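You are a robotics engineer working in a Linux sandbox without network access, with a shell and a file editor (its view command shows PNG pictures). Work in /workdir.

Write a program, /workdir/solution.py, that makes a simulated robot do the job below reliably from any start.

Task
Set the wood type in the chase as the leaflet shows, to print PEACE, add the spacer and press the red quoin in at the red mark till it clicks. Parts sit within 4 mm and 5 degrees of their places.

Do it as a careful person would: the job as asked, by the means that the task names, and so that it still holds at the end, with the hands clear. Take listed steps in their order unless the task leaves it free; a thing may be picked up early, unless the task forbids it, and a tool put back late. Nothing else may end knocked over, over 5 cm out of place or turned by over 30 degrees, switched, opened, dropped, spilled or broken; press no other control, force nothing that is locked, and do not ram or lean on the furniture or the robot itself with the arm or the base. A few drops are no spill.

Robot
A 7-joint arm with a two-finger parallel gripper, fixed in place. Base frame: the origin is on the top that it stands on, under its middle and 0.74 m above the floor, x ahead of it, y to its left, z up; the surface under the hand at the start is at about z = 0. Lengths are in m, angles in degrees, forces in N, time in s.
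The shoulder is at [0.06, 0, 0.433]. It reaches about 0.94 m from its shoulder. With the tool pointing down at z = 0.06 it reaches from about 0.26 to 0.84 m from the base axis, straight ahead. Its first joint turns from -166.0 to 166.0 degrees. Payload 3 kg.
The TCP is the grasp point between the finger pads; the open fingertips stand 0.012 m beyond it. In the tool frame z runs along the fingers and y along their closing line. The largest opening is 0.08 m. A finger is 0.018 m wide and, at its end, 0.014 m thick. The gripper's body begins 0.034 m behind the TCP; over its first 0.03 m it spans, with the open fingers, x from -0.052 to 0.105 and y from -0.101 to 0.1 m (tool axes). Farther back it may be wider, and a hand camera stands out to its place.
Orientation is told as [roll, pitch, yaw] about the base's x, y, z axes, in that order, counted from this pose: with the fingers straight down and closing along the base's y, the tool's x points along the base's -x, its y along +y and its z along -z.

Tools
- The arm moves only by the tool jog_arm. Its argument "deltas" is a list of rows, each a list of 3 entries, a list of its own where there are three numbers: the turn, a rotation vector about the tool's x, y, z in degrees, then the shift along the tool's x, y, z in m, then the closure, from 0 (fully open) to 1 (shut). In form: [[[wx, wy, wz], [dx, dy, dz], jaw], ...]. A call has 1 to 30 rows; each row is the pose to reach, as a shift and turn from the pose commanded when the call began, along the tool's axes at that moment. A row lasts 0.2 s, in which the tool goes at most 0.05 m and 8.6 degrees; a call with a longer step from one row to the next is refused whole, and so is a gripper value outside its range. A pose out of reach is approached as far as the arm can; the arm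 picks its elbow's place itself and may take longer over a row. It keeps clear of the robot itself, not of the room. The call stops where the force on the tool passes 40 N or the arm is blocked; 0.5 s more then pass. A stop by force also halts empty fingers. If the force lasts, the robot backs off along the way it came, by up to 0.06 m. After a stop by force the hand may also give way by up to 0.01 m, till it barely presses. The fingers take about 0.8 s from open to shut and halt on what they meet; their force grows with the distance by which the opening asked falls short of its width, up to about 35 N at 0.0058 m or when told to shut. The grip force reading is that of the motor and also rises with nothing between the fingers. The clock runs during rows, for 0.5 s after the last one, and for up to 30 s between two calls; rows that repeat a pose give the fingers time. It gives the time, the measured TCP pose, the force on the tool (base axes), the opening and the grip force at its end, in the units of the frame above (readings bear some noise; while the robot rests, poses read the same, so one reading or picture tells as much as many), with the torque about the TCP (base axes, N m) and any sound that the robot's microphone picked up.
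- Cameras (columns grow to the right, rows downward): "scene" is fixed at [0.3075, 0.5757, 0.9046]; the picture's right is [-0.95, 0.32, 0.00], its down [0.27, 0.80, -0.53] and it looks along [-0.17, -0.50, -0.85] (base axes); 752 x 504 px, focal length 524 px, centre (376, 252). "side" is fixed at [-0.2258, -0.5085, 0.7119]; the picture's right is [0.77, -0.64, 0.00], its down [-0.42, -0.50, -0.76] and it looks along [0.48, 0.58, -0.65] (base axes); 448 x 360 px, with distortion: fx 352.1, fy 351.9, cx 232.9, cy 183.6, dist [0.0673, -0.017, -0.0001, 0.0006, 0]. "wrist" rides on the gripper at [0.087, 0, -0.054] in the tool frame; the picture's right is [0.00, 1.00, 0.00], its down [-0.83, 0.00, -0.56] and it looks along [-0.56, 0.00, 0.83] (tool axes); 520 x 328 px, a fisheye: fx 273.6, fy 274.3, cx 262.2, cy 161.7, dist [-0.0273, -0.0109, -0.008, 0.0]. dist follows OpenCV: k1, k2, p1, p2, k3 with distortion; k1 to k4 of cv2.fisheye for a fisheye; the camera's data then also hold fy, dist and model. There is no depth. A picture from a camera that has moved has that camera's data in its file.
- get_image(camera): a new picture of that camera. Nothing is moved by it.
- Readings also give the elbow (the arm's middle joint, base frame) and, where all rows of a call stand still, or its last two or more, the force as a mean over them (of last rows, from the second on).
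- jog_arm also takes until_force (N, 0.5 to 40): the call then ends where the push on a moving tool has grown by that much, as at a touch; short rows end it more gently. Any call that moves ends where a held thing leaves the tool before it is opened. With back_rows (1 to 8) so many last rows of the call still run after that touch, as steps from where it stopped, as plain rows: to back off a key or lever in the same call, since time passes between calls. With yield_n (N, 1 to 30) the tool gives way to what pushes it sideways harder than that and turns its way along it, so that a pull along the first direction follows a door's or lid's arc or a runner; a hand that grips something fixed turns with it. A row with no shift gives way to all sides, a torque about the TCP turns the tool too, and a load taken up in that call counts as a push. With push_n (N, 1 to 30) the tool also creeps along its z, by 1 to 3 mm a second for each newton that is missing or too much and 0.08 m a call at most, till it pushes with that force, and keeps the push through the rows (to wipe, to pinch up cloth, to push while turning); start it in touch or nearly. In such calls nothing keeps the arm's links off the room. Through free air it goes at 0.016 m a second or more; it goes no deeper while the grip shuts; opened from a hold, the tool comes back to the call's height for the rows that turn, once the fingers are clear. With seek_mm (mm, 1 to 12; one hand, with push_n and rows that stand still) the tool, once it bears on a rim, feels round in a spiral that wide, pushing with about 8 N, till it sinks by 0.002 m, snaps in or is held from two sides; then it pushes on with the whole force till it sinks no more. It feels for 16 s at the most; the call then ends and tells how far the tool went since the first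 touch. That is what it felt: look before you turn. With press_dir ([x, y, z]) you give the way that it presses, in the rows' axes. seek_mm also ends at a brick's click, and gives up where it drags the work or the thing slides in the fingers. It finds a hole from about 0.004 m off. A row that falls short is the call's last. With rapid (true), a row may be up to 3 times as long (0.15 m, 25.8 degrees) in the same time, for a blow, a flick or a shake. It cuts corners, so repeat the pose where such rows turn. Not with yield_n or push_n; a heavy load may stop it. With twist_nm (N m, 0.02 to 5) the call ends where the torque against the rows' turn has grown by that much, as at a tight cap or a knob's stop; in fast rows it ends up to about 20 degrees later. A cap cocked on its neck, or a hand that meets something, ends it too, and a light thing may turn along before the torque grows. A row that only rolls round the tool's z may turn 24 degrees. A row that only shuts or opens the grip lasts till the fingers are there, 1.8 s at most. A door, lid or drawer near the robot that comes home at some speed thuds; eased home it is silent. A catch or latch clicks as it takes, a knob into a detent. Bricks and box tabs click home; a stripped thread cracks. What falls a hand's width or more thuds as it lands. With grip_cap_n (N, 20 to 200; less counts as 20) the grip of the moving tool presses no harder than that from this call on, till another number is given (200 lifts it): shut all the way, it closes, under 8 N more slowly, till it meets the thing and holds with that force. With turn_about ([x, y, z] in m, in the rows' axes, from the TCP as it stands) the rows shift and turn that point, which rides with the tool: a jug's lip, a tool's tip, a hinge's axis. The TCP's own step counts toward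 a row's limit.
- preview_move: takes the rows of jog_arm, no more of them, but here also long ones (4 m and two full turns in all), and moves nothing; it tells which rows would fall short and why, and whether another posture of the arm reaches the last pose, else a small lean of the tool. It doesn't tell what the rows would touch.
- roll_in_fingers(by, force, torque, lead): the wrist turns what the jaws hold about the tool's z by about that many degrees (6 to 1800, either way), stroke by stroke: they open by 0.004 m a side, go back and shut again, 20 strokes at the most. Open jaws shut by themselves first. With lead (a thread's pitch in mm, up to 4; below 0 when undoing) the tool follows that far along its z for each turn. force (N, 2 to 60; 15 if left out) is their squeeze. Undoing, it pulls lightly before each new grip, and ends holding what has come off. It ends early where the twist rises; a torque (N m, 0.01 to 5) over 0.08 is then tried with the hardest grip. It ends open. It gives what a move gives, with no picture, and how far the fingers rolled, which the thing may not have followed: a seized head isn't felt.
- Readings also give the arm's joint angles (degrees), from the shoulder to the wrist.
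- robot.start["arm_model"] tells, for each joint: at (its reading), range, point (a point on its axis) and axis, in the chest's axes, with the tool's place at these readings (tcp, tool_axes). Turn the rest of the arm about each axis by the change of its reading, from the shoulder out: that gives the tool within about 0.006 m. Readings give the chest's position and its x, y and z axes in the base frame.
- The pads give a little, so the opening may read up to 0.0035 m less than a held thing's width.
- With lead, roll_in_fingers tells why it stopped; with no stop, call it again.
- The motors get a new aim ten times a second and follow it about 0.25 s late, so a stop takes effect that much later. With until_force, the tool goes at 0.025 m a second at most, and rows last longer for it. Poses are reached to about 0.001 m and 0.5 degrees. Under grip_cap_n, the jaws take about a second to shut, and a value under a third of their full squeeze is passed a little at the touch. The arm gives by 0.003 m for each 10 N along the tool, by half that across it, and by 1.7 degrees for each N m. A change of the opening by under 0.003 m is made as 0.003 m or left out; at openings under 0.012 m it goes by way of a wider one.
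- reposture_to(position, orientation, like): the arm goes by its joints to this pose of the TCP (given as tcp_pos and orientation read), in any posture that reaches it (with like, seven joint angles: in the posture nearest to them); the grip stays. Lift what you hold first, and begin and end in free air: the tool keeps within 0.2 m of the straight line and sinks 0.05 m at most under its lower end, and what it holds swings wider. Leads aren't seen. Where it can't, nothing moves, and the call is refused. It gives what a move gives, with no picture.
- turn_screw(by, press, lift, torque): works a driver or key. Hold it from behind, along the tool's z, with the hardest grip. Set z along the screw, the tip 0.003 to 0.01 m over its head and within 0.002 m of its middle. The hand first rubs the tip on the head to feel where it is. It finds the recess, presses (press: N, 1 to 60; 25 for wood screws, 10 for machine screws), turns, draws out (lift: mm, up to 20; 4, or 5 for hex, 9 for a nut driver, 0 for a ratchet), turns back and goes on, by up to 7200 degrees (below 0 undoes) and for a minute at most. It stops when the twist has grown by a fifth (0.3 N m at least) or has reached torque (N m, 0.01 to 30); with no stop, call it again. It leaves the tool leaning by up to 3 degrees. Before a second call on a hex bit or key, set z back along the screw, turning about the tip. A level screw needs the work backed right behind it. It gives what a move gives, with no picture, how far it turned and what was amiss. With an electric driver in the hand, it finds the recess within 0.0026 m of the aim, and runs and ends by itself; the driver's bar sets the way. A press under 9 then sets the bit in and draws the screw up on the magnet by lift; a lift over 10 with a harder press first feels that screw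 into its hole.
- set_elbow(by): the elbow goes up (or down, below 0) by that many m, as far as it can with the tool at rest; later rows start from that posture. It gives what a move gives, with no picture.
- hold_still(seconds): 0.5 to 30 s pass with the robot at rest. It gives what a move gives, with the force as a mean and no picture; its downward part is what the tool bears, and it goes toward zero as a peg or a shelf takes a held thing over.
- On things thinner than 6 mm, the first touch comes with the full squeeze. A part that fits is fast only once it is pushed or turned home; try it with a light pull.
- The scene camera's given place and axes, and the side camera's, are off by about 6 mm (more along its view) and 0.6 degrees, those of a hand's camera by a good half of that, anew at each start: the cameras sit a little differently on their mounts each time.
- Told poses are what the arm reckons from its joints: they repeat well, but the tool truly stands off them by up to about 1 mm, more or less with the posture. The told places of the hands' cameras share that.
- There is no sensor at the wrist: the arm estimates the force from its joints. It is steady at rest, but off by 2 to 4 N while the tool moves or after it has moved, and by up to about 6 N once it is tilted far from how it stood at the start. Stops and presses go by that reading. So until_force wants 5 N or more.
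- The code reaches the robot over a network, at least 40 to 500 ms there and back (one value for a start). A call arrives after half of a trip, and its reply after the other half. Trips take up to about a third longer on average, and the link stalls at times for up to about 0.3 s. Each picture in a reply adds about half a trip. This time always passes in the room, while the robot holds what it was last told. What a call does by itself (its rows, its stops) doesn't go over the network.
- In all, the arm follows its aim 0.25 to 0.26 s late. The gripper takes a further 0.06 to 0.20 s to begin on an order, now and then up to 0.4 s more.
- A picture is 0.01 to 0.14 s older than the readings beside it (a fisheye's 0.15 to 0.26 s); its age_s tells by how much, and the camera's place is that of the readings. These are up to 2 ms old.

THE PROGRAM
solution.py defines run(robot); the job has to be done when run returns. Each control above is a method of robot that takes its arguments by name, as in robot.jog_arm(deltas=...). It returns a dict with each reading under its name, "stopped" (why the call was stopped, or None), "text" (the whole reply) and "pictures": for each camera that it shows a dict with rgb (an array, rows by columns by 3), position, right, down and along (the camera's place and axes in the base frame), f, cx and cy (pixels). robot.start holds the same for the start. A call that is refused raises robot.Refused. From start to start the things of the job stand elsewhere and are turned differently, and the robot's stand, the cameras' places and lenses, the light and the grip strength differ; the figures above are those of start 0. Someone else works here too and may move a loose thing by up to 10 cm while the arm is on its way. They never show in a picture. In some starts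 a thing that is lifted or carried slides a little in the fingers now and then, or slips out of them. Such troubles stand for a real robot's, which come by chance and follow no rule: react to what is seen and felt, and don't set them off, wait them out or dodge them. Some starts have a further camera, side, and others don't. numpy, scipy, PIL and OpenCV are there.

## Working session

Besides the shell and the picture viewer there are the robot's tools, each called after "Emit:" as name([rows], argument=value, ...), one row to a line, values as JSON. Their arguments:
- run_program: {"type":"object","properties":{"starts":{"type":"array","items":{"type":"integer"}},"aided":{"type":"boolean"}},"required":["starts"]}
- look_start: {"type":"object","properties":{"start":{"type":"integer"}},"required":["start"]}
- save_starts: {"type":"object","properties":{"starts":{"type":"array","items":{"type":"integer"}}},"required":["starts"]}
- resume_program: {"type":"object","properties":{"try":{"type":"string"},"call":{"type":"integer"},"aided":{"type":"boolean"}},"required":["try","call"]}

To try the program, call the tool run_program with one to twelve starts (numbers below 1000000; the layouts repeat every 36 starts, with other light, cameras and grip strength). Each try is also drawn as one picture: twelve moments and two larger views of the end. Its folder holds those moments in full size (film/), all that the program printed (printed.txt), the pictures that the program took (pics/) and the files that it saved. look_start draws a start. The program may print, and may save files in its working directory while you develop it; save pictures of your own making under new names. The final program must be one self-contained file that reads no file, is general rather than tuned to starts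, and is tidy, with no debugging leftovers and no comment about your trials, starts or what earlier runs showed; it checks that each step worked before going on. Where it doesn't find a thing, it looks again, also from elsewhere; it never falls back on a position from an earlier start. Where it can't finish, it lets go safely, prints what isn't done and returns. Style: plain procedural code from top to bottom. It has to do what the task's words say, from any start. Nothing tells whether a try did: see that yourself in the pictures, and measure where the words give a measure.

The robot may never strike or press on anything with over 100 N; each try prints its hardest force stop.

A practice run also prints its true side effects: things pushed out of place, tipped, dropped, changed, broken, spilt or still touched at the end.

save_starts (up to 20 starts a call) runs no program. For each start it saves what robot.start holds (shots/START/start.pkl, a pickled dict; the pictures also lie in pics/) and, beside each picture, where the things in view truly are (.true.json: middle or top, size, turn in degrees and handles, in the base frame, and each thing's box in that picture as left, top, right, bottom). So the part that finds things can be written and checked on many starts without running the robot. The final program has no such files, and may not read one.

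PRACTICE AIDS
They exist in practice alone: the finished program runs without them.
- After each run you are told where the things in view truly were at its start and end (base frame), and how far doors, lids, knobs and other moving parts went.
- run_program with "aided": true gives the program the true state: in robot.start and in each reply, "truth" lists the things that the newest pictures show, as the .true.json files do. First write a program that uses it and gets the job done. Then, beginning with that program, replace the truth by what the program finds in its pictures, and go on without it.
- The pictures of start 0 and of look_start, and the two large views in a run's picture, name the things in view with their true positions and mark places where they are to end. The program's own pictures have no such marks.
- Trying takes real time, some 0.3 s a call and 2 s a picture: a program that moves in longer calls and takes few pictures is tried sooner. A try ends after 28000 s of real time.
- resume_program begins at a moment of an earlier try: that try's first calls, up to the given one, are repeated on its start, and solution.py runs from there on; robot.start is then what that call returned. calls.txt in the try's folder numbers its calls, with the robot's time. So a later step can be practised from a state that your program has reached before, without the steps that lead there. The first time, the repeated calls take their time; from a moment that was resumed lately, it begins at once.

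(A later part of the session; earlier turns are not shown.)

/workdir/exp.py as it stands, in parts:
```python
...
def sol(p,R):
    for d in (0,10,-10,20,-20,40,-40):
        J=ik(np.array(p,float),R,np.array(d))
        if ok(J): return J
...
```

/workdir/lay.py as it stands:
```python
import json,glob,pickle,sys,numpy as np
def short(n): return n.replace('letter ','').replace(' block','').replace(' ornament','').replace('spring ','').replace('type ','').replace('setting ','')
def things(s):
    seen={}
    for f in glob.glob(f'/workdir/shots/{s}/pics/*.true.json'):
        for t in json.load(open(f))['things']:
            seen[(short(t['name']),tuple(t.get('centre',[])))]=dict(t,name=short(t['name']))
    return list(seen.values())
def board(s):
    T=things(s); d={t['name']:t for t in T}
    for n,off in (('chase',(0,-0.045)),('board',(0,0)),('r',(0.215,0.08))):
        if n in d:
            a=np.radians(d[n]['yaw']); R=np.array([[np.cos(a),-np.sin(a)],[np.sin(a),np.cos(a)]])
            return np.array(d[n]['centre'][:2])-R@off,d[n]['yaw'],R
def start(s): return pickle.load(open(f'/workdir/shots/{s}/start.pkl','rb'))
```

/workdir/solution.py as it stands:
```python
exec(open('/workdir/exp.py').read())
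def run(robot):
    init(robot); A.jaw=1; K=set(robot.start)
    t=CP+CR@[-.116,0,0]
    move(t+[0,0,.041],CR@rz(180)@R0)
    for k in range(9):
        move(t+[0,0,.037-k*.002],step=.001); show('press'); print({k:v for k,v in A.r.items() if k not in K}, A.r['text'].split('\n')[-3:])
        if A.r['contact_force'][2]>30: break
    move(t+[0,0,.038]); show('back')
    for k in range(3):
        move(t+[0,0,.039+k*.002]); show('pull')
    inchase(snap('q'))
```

View /workdir/v/b.jpg

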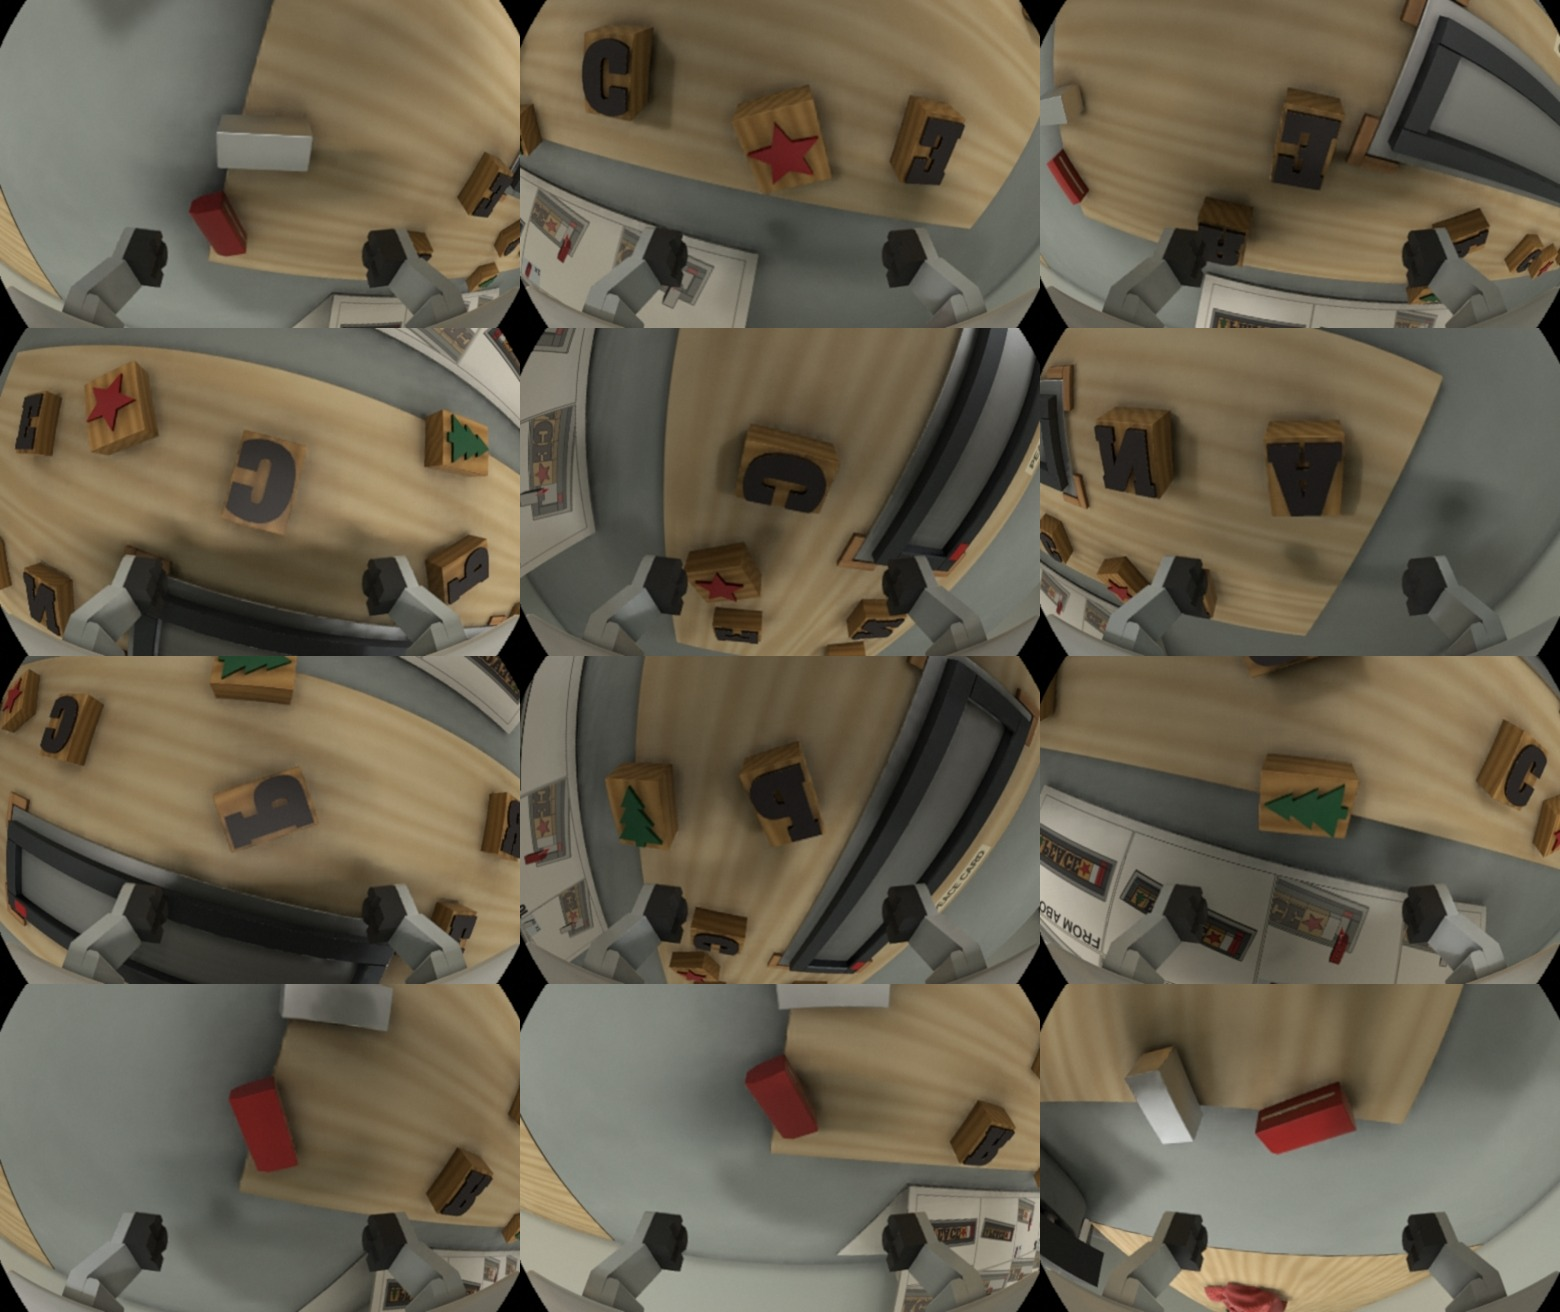

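```bash
cd /workdir && cat > t0.py <<'E'
from lay import *
for s in (0,1,5,22,34):
    st=start(s); print([np.round(j['point'],3).tolist() for j in st['arm_model']['joints'][:2]] if 'joints' in st['arm_model'] else st['arm_model'])
print({k:(v if k not in('pictures','arm_model','text') else '..') for k,v in st.items()})
print({k:(v if k!='rgb' else v.shape) for k,v in st['pictures']['wrist'].items()})
E
python3 t0.py | cut -c1-1500; grep -l "left the tool" runs/*/printed.txt; grep -h -B3 "left the tool" runs/*/printed.txt | cut -c1-220 | head -30; ls runs/014_start11 runs/014_start11/film
```

```text
{'at': [-41.12, -12.18, -1.63, 146.5, -0.43, 45.67, -42.39], 'range': [[-164.0, 164.0], [-99.0, 99.0], [-164.0, 164.0], [6.0, 174.0], [-164.0, 164.0], [-33.0, 179.0], [-209.0, 119.0]], 'point': [[0.06, 0.0, 0.0], [0.06, 0.0, 0.0], [0.0098, 0.0438, 0.3089], [0.069, -0.0109, 0.3263], [0.314, -0.2355, 0.117], [0.314, -0.2355, 0.117], [0.379, -0.2948, 0.01]], 'axis': [[0.0, 0.0, 1.0], [0.6577, 0.7533, 0.0], [-0.1589, 0.1388, 0.9775], [0.6783, 0.7347, 0.006], [0.5284, -0.4822, -0.6988], [0.6745, 0.7383, 0.0007], [0.0005, 0.0005, -1.0]], 'slides': [False, False, False, False, False, False, False], 'tcp': [0.3791, -0.2947, -0.09], 'tool_axes': [[-1.0, 0.0005, -0.0005], [0.0005, 1.0, 0.0005], [0.0005, 0.0005, -1.0]]}
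{'at': [-36.36, -18.64, -3.79, 154.55, -1.72, 44.11, -38.66], 'range': [[-164.0, 164.0], [-99.0, 99.0], [-164.0, 164.0], [6.0, 174.0], [-164.0, 164.0], [-33.0, 179.0], [-209.0, 119.0]], 'point': [[0.06, 0.0, 0.0], [0.06, 0.0, 0.0], [-0.0213, 0.0599, 0.2995], [0.0383, 0.0092, 0.3258], [0.2914, -0.1967, 0.1072], [0.2914, -0.1967, 0.1072], [0.36, -0.2517, 0.0001]], 'axis': [[0.0, 0.0, 1.0], [0.5929, 0.8053, 0.0], [-0.2574, 0.1895, 0.9476], [0.642, 0.7664, 0.0211], [0.5428, -0.4349, -0.7185], [0.6254, 0.7803, 0.0002], [-0.0005, 0.0007, -1.0]], 'slides': [False, False, False, False, False, False, False], 'tcp': [0.3599, -0.2516, -0.0999], 'tool_axes': [[-1.0, 0.0009, 0.0005], [0.0009, 1.0, 0.0007], [-0.0005, 0.0007, -1.0]]}
{'at': [42.01, 1.43, 0.66, 149.07, 0.01, 29.6, 42.69], 'range': [[-164.0, 164.0], [-99.0, 99.0], [-164.0, 164.0], [6.0, 174.0], [-164.0, 164.0], [-33.0, 179.0], [-209.0, 119.0]], 'point': [[0.06, 0.0, 0.0], [0.06, 0.0, 0.0], [0.0658, 0.0053, 0.3159], [0.1265, 0.0612, 0.3139], [0.3183, 0.2381, 0.0203], [0.3183, 0.2381, 0.0203], [0.3828, 0.2976, -0.0868]], 'axis': [[0.0, 0.0, 1.0], [-0.6693, 0.743, 0.0], [0.0185, 0.0167, 0.9997], [-0.6778, 0.7353, 0.0003], [0.362, 0.334, -0.8703], [-0.6777, 0.7354, 0.0004], [-0.0015, -0.0008, -1.0]], 'slides': [False, False, False, False, False, False, False], 'tcp': [0.3827, 0.2976, -0.1868], 'tool_axes': [[-1.0, 0.0005, 0.0015], [0.0005, 1.0, -0.0008], [-0.0015, -0.0008, -1.0]]}
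{'at': [-76.65, 5.66, -0.92, 127.64, 0.14, 46.68, -77.6], 'range': [[-164.0, 164.0], [-99.0, 99.0], [-164.0, 164.0], [6.0, 174.0], [-164.0, 164.0], [-33.0, 179.0], [-209.0, 119.0]], 'point': [[0.06, 0.0, 0.0], [0.06, 0.0, 0.0], [0.0672, -0.0303, 0.3145], [0.0849, -0.1105, 0.3064], [0.1569, -0.4387, 0.1031], [0.1569, -0.4387, 0.1031], [0.1757, -0.5247, -0.0039]], 'axis': [[0.0, 0.0, 1.0], [0.973, 0.2309, 0.0], [0.0228, -0.0959, 0.9951], [0.9765, 0.2153, -0.0016], [0.1556, -0.711, -0.6858], [0.9769, 0.2136, 0.0003], [0.0003, -0.0003, -1.0]], 'slides': [False, False, False, False, False, False, False], 'tcp': [0.1758, -0.5248, -0.1039], 'tool_axes': [[-1.0, 0.0012, -0.0003], [0.0012, 1.0, -0.0003], [0.0003, -0.0003, -1.0]]}
{'at': [27.11, 3.7, 0.76, 134.94, -0.08, 41.32, 27.98], 'range': [[-164.0, 164.0], [-99.0, 99.0], [-164.0, 164.0], [6.0, 174.0], [-164.0, 164.0], [-33.0, 179.0], [-209.0, 119.0]], 'point': [[0.06, 0.0, 0.0], [0.06, 0.0, 0.0], [0.0782, 0.0093, 0.3154], [0.1509, 0.0478, 0.31], [0.4299, 0.1955, 0.0763], [0.4299, 0.1955, 0.0763], [0.5077, 0.2368, -0.0306]], 'axis': [[0.0, 0.0, 1.0], [-0.4557, 0.8901, 0.0], [0.0575, 0.0294, 0.9979], [-0.4674, 0.884, 0.0009], [0.5838, 0.3094, -0.7506], [-0.4683, 0.8836, 0.0], [0.0006, 0.0003, -1.0]], 'slides': [False, False, False, False, False, False, False], 'tcp': [0.5078, 0.2368, -0.1306], 'tool_axes': [[-1.0, 0.0009, -0.0006], [0.0009, 1.0, 0.0003], [0.0006, 0.0003, -1.0]]}
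{'stopped': None, 'text': '..', 'time_s': 0.0, 'tcp_pos': [0.5078, 0.2369, 0.3023], 'orientation': [0.0, 0.0, -0.1], 'contact_force': [0.0, 0.0, 0.0], 'ft_torque': [0.0, 0.0, 0.0], 'gripper_width': 0.0799, 'finger_force': 0.2, 'joint angles': [27.1, 3.7, 0.8, 134.9, -0.1, 41.3, 28.0], 'elbow': [0.1511, 0.0479, 0.743], 'chest position': [-0.0001, -0.0001, 0.4331], 'chest axes': [[1.0, 0.0, 0.0], [0.0, 1.0, 0.0], [0.0, 0.0, 1.0]], 'pictures': '..', 'arm_model': '..'}
{'position': array([0.4208, 0.2372, 0.3561]), 'right': array([-1.e-04,  1.e+00, -7.e-04]), 'down': array([8.270e-01, 5.000e-04, 5.622e-01]), 'along': array([ 5.622e-01, -6.000e-04, -8.270e-01]), 'f': 273.6, 'cx': 262.2, 'cy': 161.7, 'fy': 274.3, 'dist': array([-0.0273, -0.0109, -0.008 ,  0.    ]), 'model': 'fisheye', 'age_s': 0.184, 'rgb': (328, 520, 3)}
runs/011_start11/printed.txt
[('spacer bl', [-96.7, -0.1, 23.0], -135.0, 0), ('star orna', [-68.4, -0.1, 25.0], -135.0, 0), ('spring qu', [149.4, 67.6, 23.0], -90.0, 9), ('type chas', [0.8, -0.1, 16.0], -135.0, 0)]
[('spacer bl', [-96.7, -0.1, 23.0], -135.0, 0), ('star orna', [-68.4, -0.1, 25.0], -135.0, 0), ('spring qu', [152.2, 69.0, 20.0], -87.0, 0), ('type chas', [0.8, -0.1, 16.0], -135.0, 0)]
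grip 191.4 [-0.  -0.4 -0.5] z 0.0325 F [-0.1 -0.4 -1.4] w 0.0414 41.3 None []
stopped stopped in row 2: the held thing left the tool; the commanded pose is now the measured one
runs/014_start11:
calls.txt
film
film.png
pics
printed.txt
solution.py

runs/014_start11/film:
00_145s.png
01_154s.png
02_154s.png
03_163s.png
04_172s.png
05_172s.png
06_182s.png
07_182s.png
08_192s.png
09_203s.png
10_203s.png
11_210s.png
```

```bash
mkdir -p /workdir/src && cd /workdir && cat > src/a_model.py <<'E'
"""Set PEACE in wood type in the chase, add the spacer and lock the line with the quoin.

Lengths are in metres and angles in degrees. A pose is a 4x4 matrix in the base frame, and most
geometric functions take stacks of poses. A solid is a rounded box: (pose, half sizes, radius).
"""
from types import SimpleNamespace

import cv2
import numpy as np
from scipy.spatial.transform import Rotation

MM = 0.001
X, Y, Z = np.eye(3)

# ---------------------------------------------------------------- the things of the job
# A part's frame lies in its middle, with z toward the printing face and y toward the letter's top.
LINE = ["fir", "P", "E", "A", "C", "E", "star", "spacer", "quoin"]  # as on the leaflet, toward the red mark
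SPARES = ["N", "R"]
WIDTH = dict(fir=32, P=28, E=26, A=34, C=30, star=36, N=38, R=32, spacer=19, quoin=16)
SIZE = {kind: np.array([width, 42, dict(spacer=19, quoin=21).get(kind, 23)]) * MM for kind, width in WIDTH.items()}
RELIEF = 2 * MM
FIR_HALF = [(0, 18.5), (6.6, 6.9), (3.8, 6.9), (10.2, -3.4), (6.1, -3.4), (13.6, -14.4), (2.8, -14.4), (2.8, -18.3)]
C_HALF = [(1.9, 0), (1.5, 6.6), (0.6, 9.3), (-1.1, 10.2), (-2.8, 9.8), (-3.9, 7.8), (-3.9, 3.6), (-13.2, 3.6),
          (-13.2, 14.7), (-8.4, 17.3), (-1.9, 18.3), (4.1, 17.1), (9.1, 13.1), (12.1, 7.2), (13.2, 0)]
GLYPHS = {  # outline and holes of the raised face in mm, mirrored as type is
    "fir": [FIR_HALF + [(-x, y) for x, y in FIR_HALF[:0:-1]]],
    "star": [[((16.6, 7.6)[i % 2] * np.sin(i * np.pi / 5), (16.6, 7.6)[i % 2] * np.cos(i * np.pi / 5) - 1)
              for i in range(10)]],
    "C": [C_HALF + [(x, -y) for x, y in C_HALF[-2:0:-1]]],
    "P": [[(12.2, 18.2), (12.2, 10.6), (10.2, 10.6), (10.2, -10.6), (12.2, -10.6), (12.2, -18.2), (-2.7, -18.2),
           (-2.7, -10.6), (0.6, -10.6), (0.6, -3.7), (-4.3, -3.5), (-8.7, -1.6), (-11.2, 1.9), (-12.2, 7.3),
           (-11.2, 12.8), (-8.7, 16.3), (-4.3, 18.1)],
          [(0.6, 10.6), (0.6, 3.1), (-1.8, 3.8), (-2.7, 6.9), (-1.8, 10)]],
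    "E": [[(11.2, 18.2), (11.2, 10.6), (9.3, 10.6), (9.3, -10.6), (11.2, -10.6), (11.2, -18.2), (-11.2, -18.2),
           (-11.2, -3.2), (-3.8, -3.2), (-3.8, -10.4), (0, -10.4), (0, -2.6), (-2.4, -2.6), (-2.4, 3), (0, 3),
           (0, 10.4), (-3.8, 10.4), (-3.8, 4), (-11.2, 4), (-11.2, 18.2)]],
    "A": [[(-7.2, 18.2), (6.9, 18.2), (13.4, -10.6), (15.2, -10.6), (15.2, -18.2), (1.9, -18.2), (1.9, -10.6),
           (3.9, -10.6), (3.5, -6.9), (-1.9, -6.9), (-2.3, -10.6), (0.1, -10.6), (0.1, -18.2), (-15.2, -18.2),
           (-15.2, -10.6), (-13.5, -10.6)],
          [(0.8, 7), (2.4, -2), (-0.9, -2)]],
    "N": [[(-17.2, 18.2), (-4.9, 18.2), (-4.9, 10.6), (-6.8, 10.6), (-6.8, 0.3), (3.4, 18.2), (17.2, 18.2),
           (17.2, 10.6), (15.2, 10.6), (15.2, -10.6), (17.2, -10.6), (17.2, -18.2), (4.6, -18.2), (4.6, -10.6),
           (6.4, -10.6), (6.4, 1.9), (-4.8, -18.2), (-15.3, -18.2), (-15.3, 10.6), (-17.2, 10.6)]],
    "R": [[(14.2, 18.2), (14.2, 10.6), (12.2, 10.6), (12.2, -10.6), (14.2, -10.6), (14.2, -18.2), (-1, -18.2),
           (-1, -10.6), (1.6, -10.6), (1.6, -3.2), (-1.4, -4.1), (-2.8, -6.7), (-2.8, -18.2), (-14.2, -18.2),
           (-14.2, -10.6), (-12.7, -10.6), (-12, -4.8), (-9.2, -1.2), (-11.9, 2), (-12.8, 7.7), (-11.7, 13.3),
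           (-8.6, 16.7), (-3.6, 18.1)],
          [(1.6, 10.6), (1.6, 2.9), (-1.4, 3.6), (-2.5, 6.8), (-1.4, 10)]],
}

# The board's and the chase's frames lie on the table under their middles; the red mark is toward -x.
BOARD_HALF, BOARD_TOP = np.array([0.36, 0.13]), 0.009
CHASE_ON_BOARD = np.array([0, -0.045, 0])
PLATE_HALF, FLOOR = np.array([0.147, 0.046]), 0.013
RAILS_HALF, RAIL_TOP = np.array([0.13875, 0.0353]), 0.023
CHANNEL_HALF = np.array([0.12485, 0.02165])
LEAFLET_HALF, LEAFLET_LEAN = np.array([0.21, 0.149]), 27

# ---------------------------------------------------------------- the robot
SHOULDER = np.array([0.06, 0, 0.433])
LINKS = [(0, 0, 0), (0, 0, -90), (0, 0.316, 90), (0.0825, 0, 90), (-0.0825, 0.384, -90), (0, 0, 90), (0.088, 0, 90)]
JOINT_SIGN, JOINT_ZERO = np.array([1, 1, 1, -1, 1, -1, 1]), np.array([0, 0, 0, 0, 0, 180, 45])
JOINT_RANGE = np.array([[-164, -99, -164, 6, -164, -33, -209], [164, 99, 164, 174, 164, 179, 119]])
TOOL_LENGTH, TOOL_TURN = 0.207, 135
OPEN = 0.08
FINGERTIP = 0.012
ARM_SOLIDS = [  # link (7 is the tool), middle, half sizes and radius in mm; the radii hold a margin
    (3, (0, 0, 0), (0, 0, 55), 75), (4, (0, 0, -260), (0, 0, 50), 70), (4, (0, 80, -130), (0, 0, 70), 40),
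    (4, (0, 30, 0), (0, 45, 0), 58), (5, (88, 15, 0), (0, 25, 0), 54), (7, (0, 0, -160), (0, 0, 20), 52),
    (7, (0, 0, -80), (16, 96, 40), 10), (7, (0, 0, -122), (27, 60, 27), 10), (7, (92, 0, -64), (12, 11, 13), 8),
    (7, (55, 0, -82), (33, 10, 10), 8), (7, (-41, 0, -65), (8, 17, 22), 7)]
FINGER_SOLIDS = [(14, -4, 12), (20, -14, -4), (26, -34, -14)]  # thickness, and from where to where along z, in mm
STAND_SOLIDS = [  # pedestal plate, its column, pole, foot, trunk and shoulder
    ((-18, 42, 87), (173, 173, 13), 0), ((-18, 42, 35), (60, 60, 35), 60), ((-163, 170, 600), (0, 0, 500), 45),
    ((20, 0, 110), (40, 22, 10), 72), ((60, 0, 300), (0, 0, 130), 62), ((60, 0, 433), (0, 0, 0), 125)]


class Unfinished(Exception):
    """The job cannot go on."""


# ---------------------------------------------------------------- geometry
def pose_of(rotation=np.eye(3), position=np.zeros(3)):
    pose = np.zeros(np.broadcast_shapes(np.shape(rotation)[:-2], np.shape(position)[:-1]) + (4, 4))
    pose[..., :3, :3], pose[..., :3, 3], pose[..., 3, 3] = rotation, position, 1
    return pose


def shift(x=0.0, y=0.0, z=0.0):
    return pose_of(position=np.stack(np.broadcast_arrays(x, y, z), -1))


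def turn(axis, angle):
    cross = np.cross(np.eye(3), np.asarray(axis, float)[..., None, :])
    angle = np.radians(angle)[..., None, None]
    return pose_of(np.eye(3) + np.sin(angle) * cross + (1 - np.cos(angle)) * cross @ cross)


def flat(x, y, yaw):
    return shift(x, y) @ turn(Z, yaw)


def nudge(step):
    """The pose for a shift (m) and a rotation vector (radians), given as six numbers."""
    return pose_of(Rotation.from_rotvec(step[3:]).as_matrix(), step[:3])


def invert(pose):
    back = np.swapaxes(pose[..., :3, :3], -1, -2)
    return pose_of(back, -(back @ pose[..., :3, 3:])[..., 0])


def spot(pose):
    return pose[..., :3, 3]


def carry_points(pose, points):
    return points @ np.swapaxes(pose[..., :3, :3], -1, -2) + pose[..., None, :3, 3]


def yaw_of(pose):
    return np.degrees(np.arctan2(pose[..., 1, 0], pose[..., 0, 0]))


def angle_between(a, b):
    trace = (a[..., :3, :3] * b[..., :3, :3]).sum((-1, -2))
    return np.degrees(np.arccos(np.clip((trace - 1) / 2, -1, 1)))


def length(vectors):
    return np.sqrt((vectors * vectors).sum(-1))


def unit(vectors):
    return vectors / (length(vectors)[..., None] + 1e-12)


def grid(*axes):
    """All combinations of the given values, as one flat array for each axis."""
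    return [values.ravel() for values in np.meshgrid(*axes, indexing="ij")]


def corners_of(half):
    return np.stack(grid([-1, 1], [-1, 1], [-1, 1]), -1) * half


def gaps(poses, halves, radii, solids):
    """For each row of moving solids (poses: rows x solids x 4 x 4), a lower bound of the gap to the fixed ones."""
    fixed, fixed_half, fixed_radius = (np.array(column) for column in zip(*solids))
    halves = np.broadcast_to(halves, poses.shape[:2] + (3,))
    local = carry_points(invert(fixed), spot(poses).reshape(-1, 3)).reshape((len(fixed),) + poses.shape[:2] + (3,))
    rounding = fixed_radius[:, None, None] + radii
    gap = length(np.maximum(np.abs(local) - fixed_half[:, None, None], 0)) - length(halves) - rounding
    f, row, m = np.nonzero(gap < 0.03)
    own = np.swapaxes(poses[row, m, :3, :3], 1, 2) @ fixed[f, :3, :3]
    crossed = np.cross(np.eye(3)[:, None], own[:, None]).reshape(-1, 9, 3)
    axes = unit(np.concatenate([np.broadcast_to(np.eye(3), own.shape), own, crossed + 1e-9], 1))
    apart = (np.abs(axes @ local[f, row, m][..., None]) - np.abs(axes) @ fixed_half[f][..., None]
             - np.abs(axes @ np.swapaxes(own, 1, 2)) @ halves[row, m][..., None])[..., 0]
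    gap[f, row, m] = np.maximum(gap[f, row, m], apart.max(1, initial=-1) - rounding[f, 0, m])
    return gap.min((0, 2))


def hidden(eyes, points, solids):
    """Whether one of the solids stands between each eye and each point."""
    blocked = np.zeros((len(eyes), len(points)), bool)
    for pose, half, radius in solids:
        start, end = carry_points(invert(pose), eyes)[:, None], carry_points(invert(pose), points)
        faces = (np.array([-1, 1])[:, None, None, None] * (half + radius) - start) / (end - start + 1e-12)
        blocked |= np.maximum(faces.min(0).max(-1), 0) < np.minimum(faces.max(0).min(-1), 1)
    return blocked


E
cat > src/b_arm.py <<'E'
# ---------------------------------------------------------------- kinematics and clearance
def link_poses(joints):
    """The poses of the seven links and of the tool."""
    angles, pose, poses = joints * JOINT_SIGN + JOINT_ZERO, pose_of(position=SHOULDER), []
    for i, (offset, rise, twist) in enumerate(LINKS):
        pose = pose @ (shift(offset) @ turn(X, twist) @ shift(z=rise)) @ turn(Z, angles[..., i])
        poses.append(pose)
    return np.stack(poses + [pose @ shift(z=TOOL_LENGTH) @ turn(Z, TOOL_TURN)], -3)


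def joints_for(tool, swivel):
    """Joint angles for a tool pose, NaN out of reach. Swivel turns the wrist out of the arm's plane."""
    flange = tool @ turn(Z, -TOOL_TURN) @ shift(z=-TOOL_LENGTH)
    inward = spot(invert(flange) @ pose_of(position=SHOULDER))
    q7 = swivel - np.degrees(np.arctan2(-inward[..., 1], -inward[..., 0]))
    wrist = flange @ turn(Z, -q7) @ turn(X, -90) @ shift(-LINKS[6][0])
    inward = spot(invert(wrist) @ pose_of(position=SHOULDER))
    upper, fore, knee = LINKS[2][1], LINKS[4][1], LINKS[3][0]
    a, b = np.hypot(upper, knee), np.hypot(fore, knee)
    with np.errstate(invalid="ignore"):
        q4 = np.arccos((a * a + b * b - length(inward) ** 2) / (2 * a * b))
        q4 -= np.pi + np.arctan2(knee, upper) + np.arctan2(knee, fore)
        across = knee - knee * np.cos(q4) - upper * np.sin(q4)
        along = knee * np.sin(q4) - upper * np.cos(q4) - fore
        q5 = np.arcsin(inward[..., 2] / across)
    q6 = np.arctan2(along, across * np.cos(q5)) - np.arctan2(inward[..., 1], inward[..., 0])
    q4, q5, q6 = np.degrees([q4, q5, q6])
    arm = wrist @ turn(Z, -q6) @ turn(X, -90) @ turn(Z, -q5) @ turn(X, 90) @ turn(Z, -q4) @ turn(X, -90)
    back = np.where(arm[..., 2, 0] > 0, -1, 1)
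    q1 = np.degrees(np.arctan2(back * arm[..., 1, 2], back * arm[..., 0, 2]))
    q2 = np.degrees(np.arccos(np.clip(arm[..., 2, 2], -1, 1))) * back
    q3 = np.degrees(np.arctan2(back * arm[..., 2, 1], -back * arm[..., 2, 0]))
    return (np.stack([q1, q2, q3, q4, q5, q6 % 360, (q7 + 180) % 360 - 180], -1) - JOINT_ZERO) * JOINT_SIGN


def postures(ways):
    """For each way (a row of tool poses), the easiest joint angles along it and their strain, inf if none."""
    swivels = np.array([0, -8, 8, -18, 18, -30, 30, -45, 45])
    joints = joints_for(ways[:, None], swivels[:, None])
    room = np.minimum(joints - JOINT_RANGE[0], JOINT_RANGE[1] - joints).min((-1, -2))
    room = np.minimum(room, joints[..., 3].min(-1) - 30)
    leap = np.abs(np.diff(joints, axis=2)).max((-1, -2), initial=0)
    strain = (np.abs(joints[..., 2]).max(-1) / 70) ** 2 + np.abs(swivels) / 60 + np.exp(-np.abs(room) / 5)
    strain = np.where((room > 1.5) & (leap < 35), strain, np.inf)
    best = strain.argmin(1)
    return joints[np.arange(len(ways)), best], strain.min(1)


def solid(frame, middle, half, radius=0.0):
    return frame @ shift(*middle), np.array(half, float), radius


def room_solids(job):
    """What stands tall: the robot's stand, the fixed cameras and, once they are found, the leaflet and walls."""
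    solids = [solid(np.eye(4), np.array(middle) * MM, np.array(half) * MM, radius * MM)
              for middle, half, radius in STAND_SOLIDS]
    solids += [solid(np.eye(4), eye, (0, 0, 0), 0.06) for eye in job.fixed_eyes]
    if job.board is not None:
        solids += [solid(job.board, (0, 0.9, 1), (2, 0.5, 1)), solid(job.board, (-1.08, 0, 1), (0.5, 2, 1))]
        solids += [solid(job.leaflet, (0, 0, -0.04), (*LEAFLET_HALF, 0.04), job.leaflet_doubt)]
    return solids


def all_solids(job, but=None):
    """The room, table, board and chase, and every part that has been found except one."""
    solids = room_solids(job) + [solid(np.eye(4), (0, 0, -0.5), (3, 3, 0.5))]
    if job.board is not None:
        solids += [solid(job.board, (0, 0, 0), (*BOARD_HALF, BOARD_TOP)),
                   solid(job.chase, (0, 0, 0), (*(PLATE_HALF + 0.008), FLOOR + MM)),
                   solid(job.chase, (0, 0, 0), (*RAILS_HALF, RAIL_TOP - MM))]
    return solids + [(part.pose, SIZE[part.kind] / 2, 0.0) for part in job.parts if part is not but]


def clearance(joints, opening, solids, load=None):
    """The gap between the solids and the arm, with its fingers at an opening and a load (pose in tool, half sizes)."""
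    own = [(link, np.array(middle) * MM, np.array(half) * MM, radius * MM) for link, middle, half, radius in ARM_SOLIDS]
    own += [(7, np.array([0, side * (opening / MM + thick), low + high]) * MM / 2,
             np.array([18, thick, high - low]) * MM / 2, 0) for thick, low, high in FINGER_SOLIDS for side in (-1, 1)]
    links, middles, halves, radii = (np.array(column) for column in zip(*own))
    frames = link_poses(joints.reshape(-1, 7))
    gap = gaps(frames[:, links] @ pose_of(position=middles), halves, radii, solids)
    if load is not None:
        gap = np.minimum(gap, gaps(frames[:, 7:] @ load[0], load[1], np.zeros(1), solids))
    return gap.reshape(joints.shape[:-1])


def check_ways(ways, opening, solids):
    """Joint angles, strain (inf where the arm cannot go) and least gap for each way."""
    joints, strain = postures(ways)
    gap = np.full(len(ways), -1.0)
    able = np.isfinite(strain)
    if able.any():
        gap[able] = clearance(joints[able], opening, solids).min(1)
    return joints, np.where(gap > 0, strain, np.inf), gap


# ---------------------------------------------------------------- moving
DOWN = turn(Y, 180)


def tool_pose(job):
    """The measured pose of the tool."""
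    rotation = Rotation.from_euler("xyz", job.reply["orientation"], degrees=True).as_matrix()
    return pose_of(rotation, job.reply["tcp_pos"]) @ DOWN


def joint_angles(job):
    return np.array(job.reply["joint angles"], float)


def take_reply(job, reply):
    job.reply = reply
    job.clicked = job.clicked or "snap" in str(reply.get("heard"))
    return reply.get("stopped")


def jog(job, goal, step=0.02, **options):
    """Move the tool straight to a pose. Returns why it stopped early, or None."""
    move = invert(tool_pose(job)) @ goal
    swing = Rotation.from_matrix(move[:3, :3]).as_rotvec(degrees=True)
    count = int(np.clip(np.ceil(max(length(spot(move)) / step, length(swing) / 5)), 1, 29))
    shares = [(i + 1) / count for i in range(count)] + [1]
    rows = [[(swing * share).tolist(), (spot(move) * share).tolist(), 1 - job.opening / OPEN] for share in shares]
    return take_reply(job, job.robot.jog_arm(deltas=rows, **options))


def settle_at(job, goal, tolerance=0.4 * MM):
    """Move through free air to a pose, and correct what the servos leave over."""
    for _ in range(3):
        if jog(job, goal):
            return False
        if length(spot(tool_pose(job)) - spot(goal)) < tolerance and angle_between(tool_pose(job), goal) < 0.4:
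            break
    return length(spot(tool_pose(job)) - spot(goal)) < 2 * MM and angle_between(tool_pose(job), goal) < 1.5


def set_jaws(job, opening):
    job.opening = float(np.clip(opening, 0, OPEN))
    take_reply(job, job.robot.jog_arm(deltas=[[[0, 0, 0], [0, 0, 0], 1 - job.opening / OPEN]] * 3))
    return job.reply["gripper_width"]


def joint_line(start, end):
    return np.linspace(start, end, 2 + int(np.abs(end - start).max() / 3))


def find_route(job, goal, load):
    """Joint-space corners of a clear way to the goal: a shortest path through a roadmap that is checked lazily."""
    solids, start, opening = all_solids(job), joint_angles(job), job.reply["gripper_width"]
    ends = link_poses(np.array([start, goal]))[:, 7]
    raised = (shift(z=np.array([0.04, 0.08, 0.16]))[:, None] @ ends).reshape(-1, 4, 4)
    between = link_poses(np.linspace(start, goal, 5)[1:-1])[:, 7]
    between = (shift(z=np.array([0.03, 0.07, 0.14]))[:, None] @ between).reshape(-1, 4, 4)
    bearing, reach, height, yaw = grid(np.arange(-100, 101, 25), [0.36, 0.48], [0.16, 0.3], [-120, -40, 40, 120])
    around = pose_of(position=SHOULDER * X) @ turn(Z, bearing) @ shift(reach, 0, height) @ turn(Z, yaw) @ DOWN
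    joints, strain = postures(np.concatenate([raised, between, around])[:, None])
    nodes = np.concatenate([[start, goal], joints[np.isfinite(strain), 0]])
    room = clearance(nodes, opening, solids, load)
    keep = (room > 0.015) | (np.arange(len(nodes)) < 2)
    nodes, room = nodes[keep], room[keep]
    cost = length((nodes[:, None] - nodes) * [1, 1.5, 1, 1, 0.5, 0.5, 0.25]) + 15
    checked = set()
    for _ in range(150):
        best, came = cost[0].copy(), np.zeros(len(nodes), int)
        for _ in range(5):
            through = best[:, None] + cost
            came = np.where(through.min(0) < best, through.argmin(0), came)
            best = np.minimum(best, through.min(0))
        if not np.isfinite(best[1]):
            break
        route = [1]
        while route[0]:
            route.insert(0, came[route[0]])
        for a, b in set(zip(route, route[1:])) - checked:
            line = joint_line(nodes[a], nodes[b])
            from_ends = np.minimum(np.arange(len(line)), np.arange(len(line))[::-1])
            wanted = np.minimum(min(room[a], room[b]) - MM + from_ends * 1.5 * MM, 0.015)
            if (clearance(line, opening, solids, load) < wanted).any():
                cost[a, b] = np.inf
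                break
            checked.add((a, b))
        else:
            return nodes[route]
    return None


def travel(job, goal, load=None):
    """Go to a posture by a clear way, in short legs. Returns whether the arm got there."""
    route = find_route(job, goal, load)
    if route is None:
        return False
    for start, end in zip(route, route[1:]):
        legs = int(np.ceil((np.abs(end - start) / [35, 30, 35, 35, 50, 50, 100]).max()))
        for joints in np.linspace(start, end, legs + 1)[1:]:
            tool = link_poses(joints)[7]
            angles = Rotation.from_matrix((tool @ DOWN)[:3, :3]).as_euler("xyz", degrees=True)
            try:
                reply = job.robot.reposture_to(position=spot(tool).tolist(), orientation=angles.tolist(),
                                               like=joints.tolist())
            except job.robot.Refused:
                return False
            if take_reply(job, reply):
                return False
    return True


E
cat > build.py <<'E'
import glob,sys
s=''.join(open(f).read() for f in sorted(glob.glob('/workdir/src/*.py')))
open('/workdir/sol.py','w').write(s.rstrip()+'\n')
extra=''.join(open(f).read() for f in sys.argv[1:])
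open('/workdir/solution.py','w').write(s.rstrip()+'\n'+('\n\n'+extra if extra else ''))
E
python3 build.py && cat > t0.py <<'E'
from sol import *; import kin,time
rng=np.random.default_rng(0)
J=np.array([-41.1,-12.2,-1.6,146.5,-.4,45.7,-42.4]); print(link_poses(J)[7].round(4)); print(np.abs(link_poses(J)-np.array(kin.fk(J))).max())
T=link_poses(J)[7]; print(joints_for(T,np.array([0,-2.,10])).round(1))
T=shift(rng.uniform(.2,.7,1000),rng.uniform(-.5,.5,1000),.05)@turn(Z,rng.uniform(-180,180,1000))@DOWN@turn(Y,rng.uniform(-30,45,1000))
t=time.time(); j,s=postures(np.stack([T,shift(z=.05)@T],1)); print(time.time()-t,np.isfinite(s).mean()); ok=np.isfinite(s)
print(np.abs(link_poses(j[ok,0])[:,7]-T[ok]).max())
job=SimpleNamespace(board=flat(.5,.1,-135),fixed_eyes=[],parts=[],leaflet_doubt=.01); job.chase=job.board@shift(*CHASE_ON_BOARD); job.leaflet=job.board@shift(0,.19)@turn(X,63)@shift(0,.149)
t=time.time(); g=clearance(j[ok],.06,all_solids(job)); print(time.time()-t,(g>0).mean())
E
python3 t0.py
```

```text
[[-1.000e+00 -3.000e-04  6.000e-04  3.793e-01]
 [-3.000e-04  1.000e+00  7.000e-04 -2.944e-01]
 [-6.000e-04  7.000e-04 -1.000e+00  3.431e-01]
 [ 0.000e+00  0.000e+00  0.000e+00  1.000e+00]]
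2.220446049250313e-16
[[-42.4 -12.2  -0.2 146.5   0.   45.7 -42.7]
 [-51.4 -12.3   8.7 146.5   2.7  45.7 -44.7]
 [ -3.9 -15.6 -39.1 146.2 -13.3  46.8 -32.7]]
0.07693171501159668 0.854
1.2351231148954867e-15
0.09925246238708496 0.664519906323185
```

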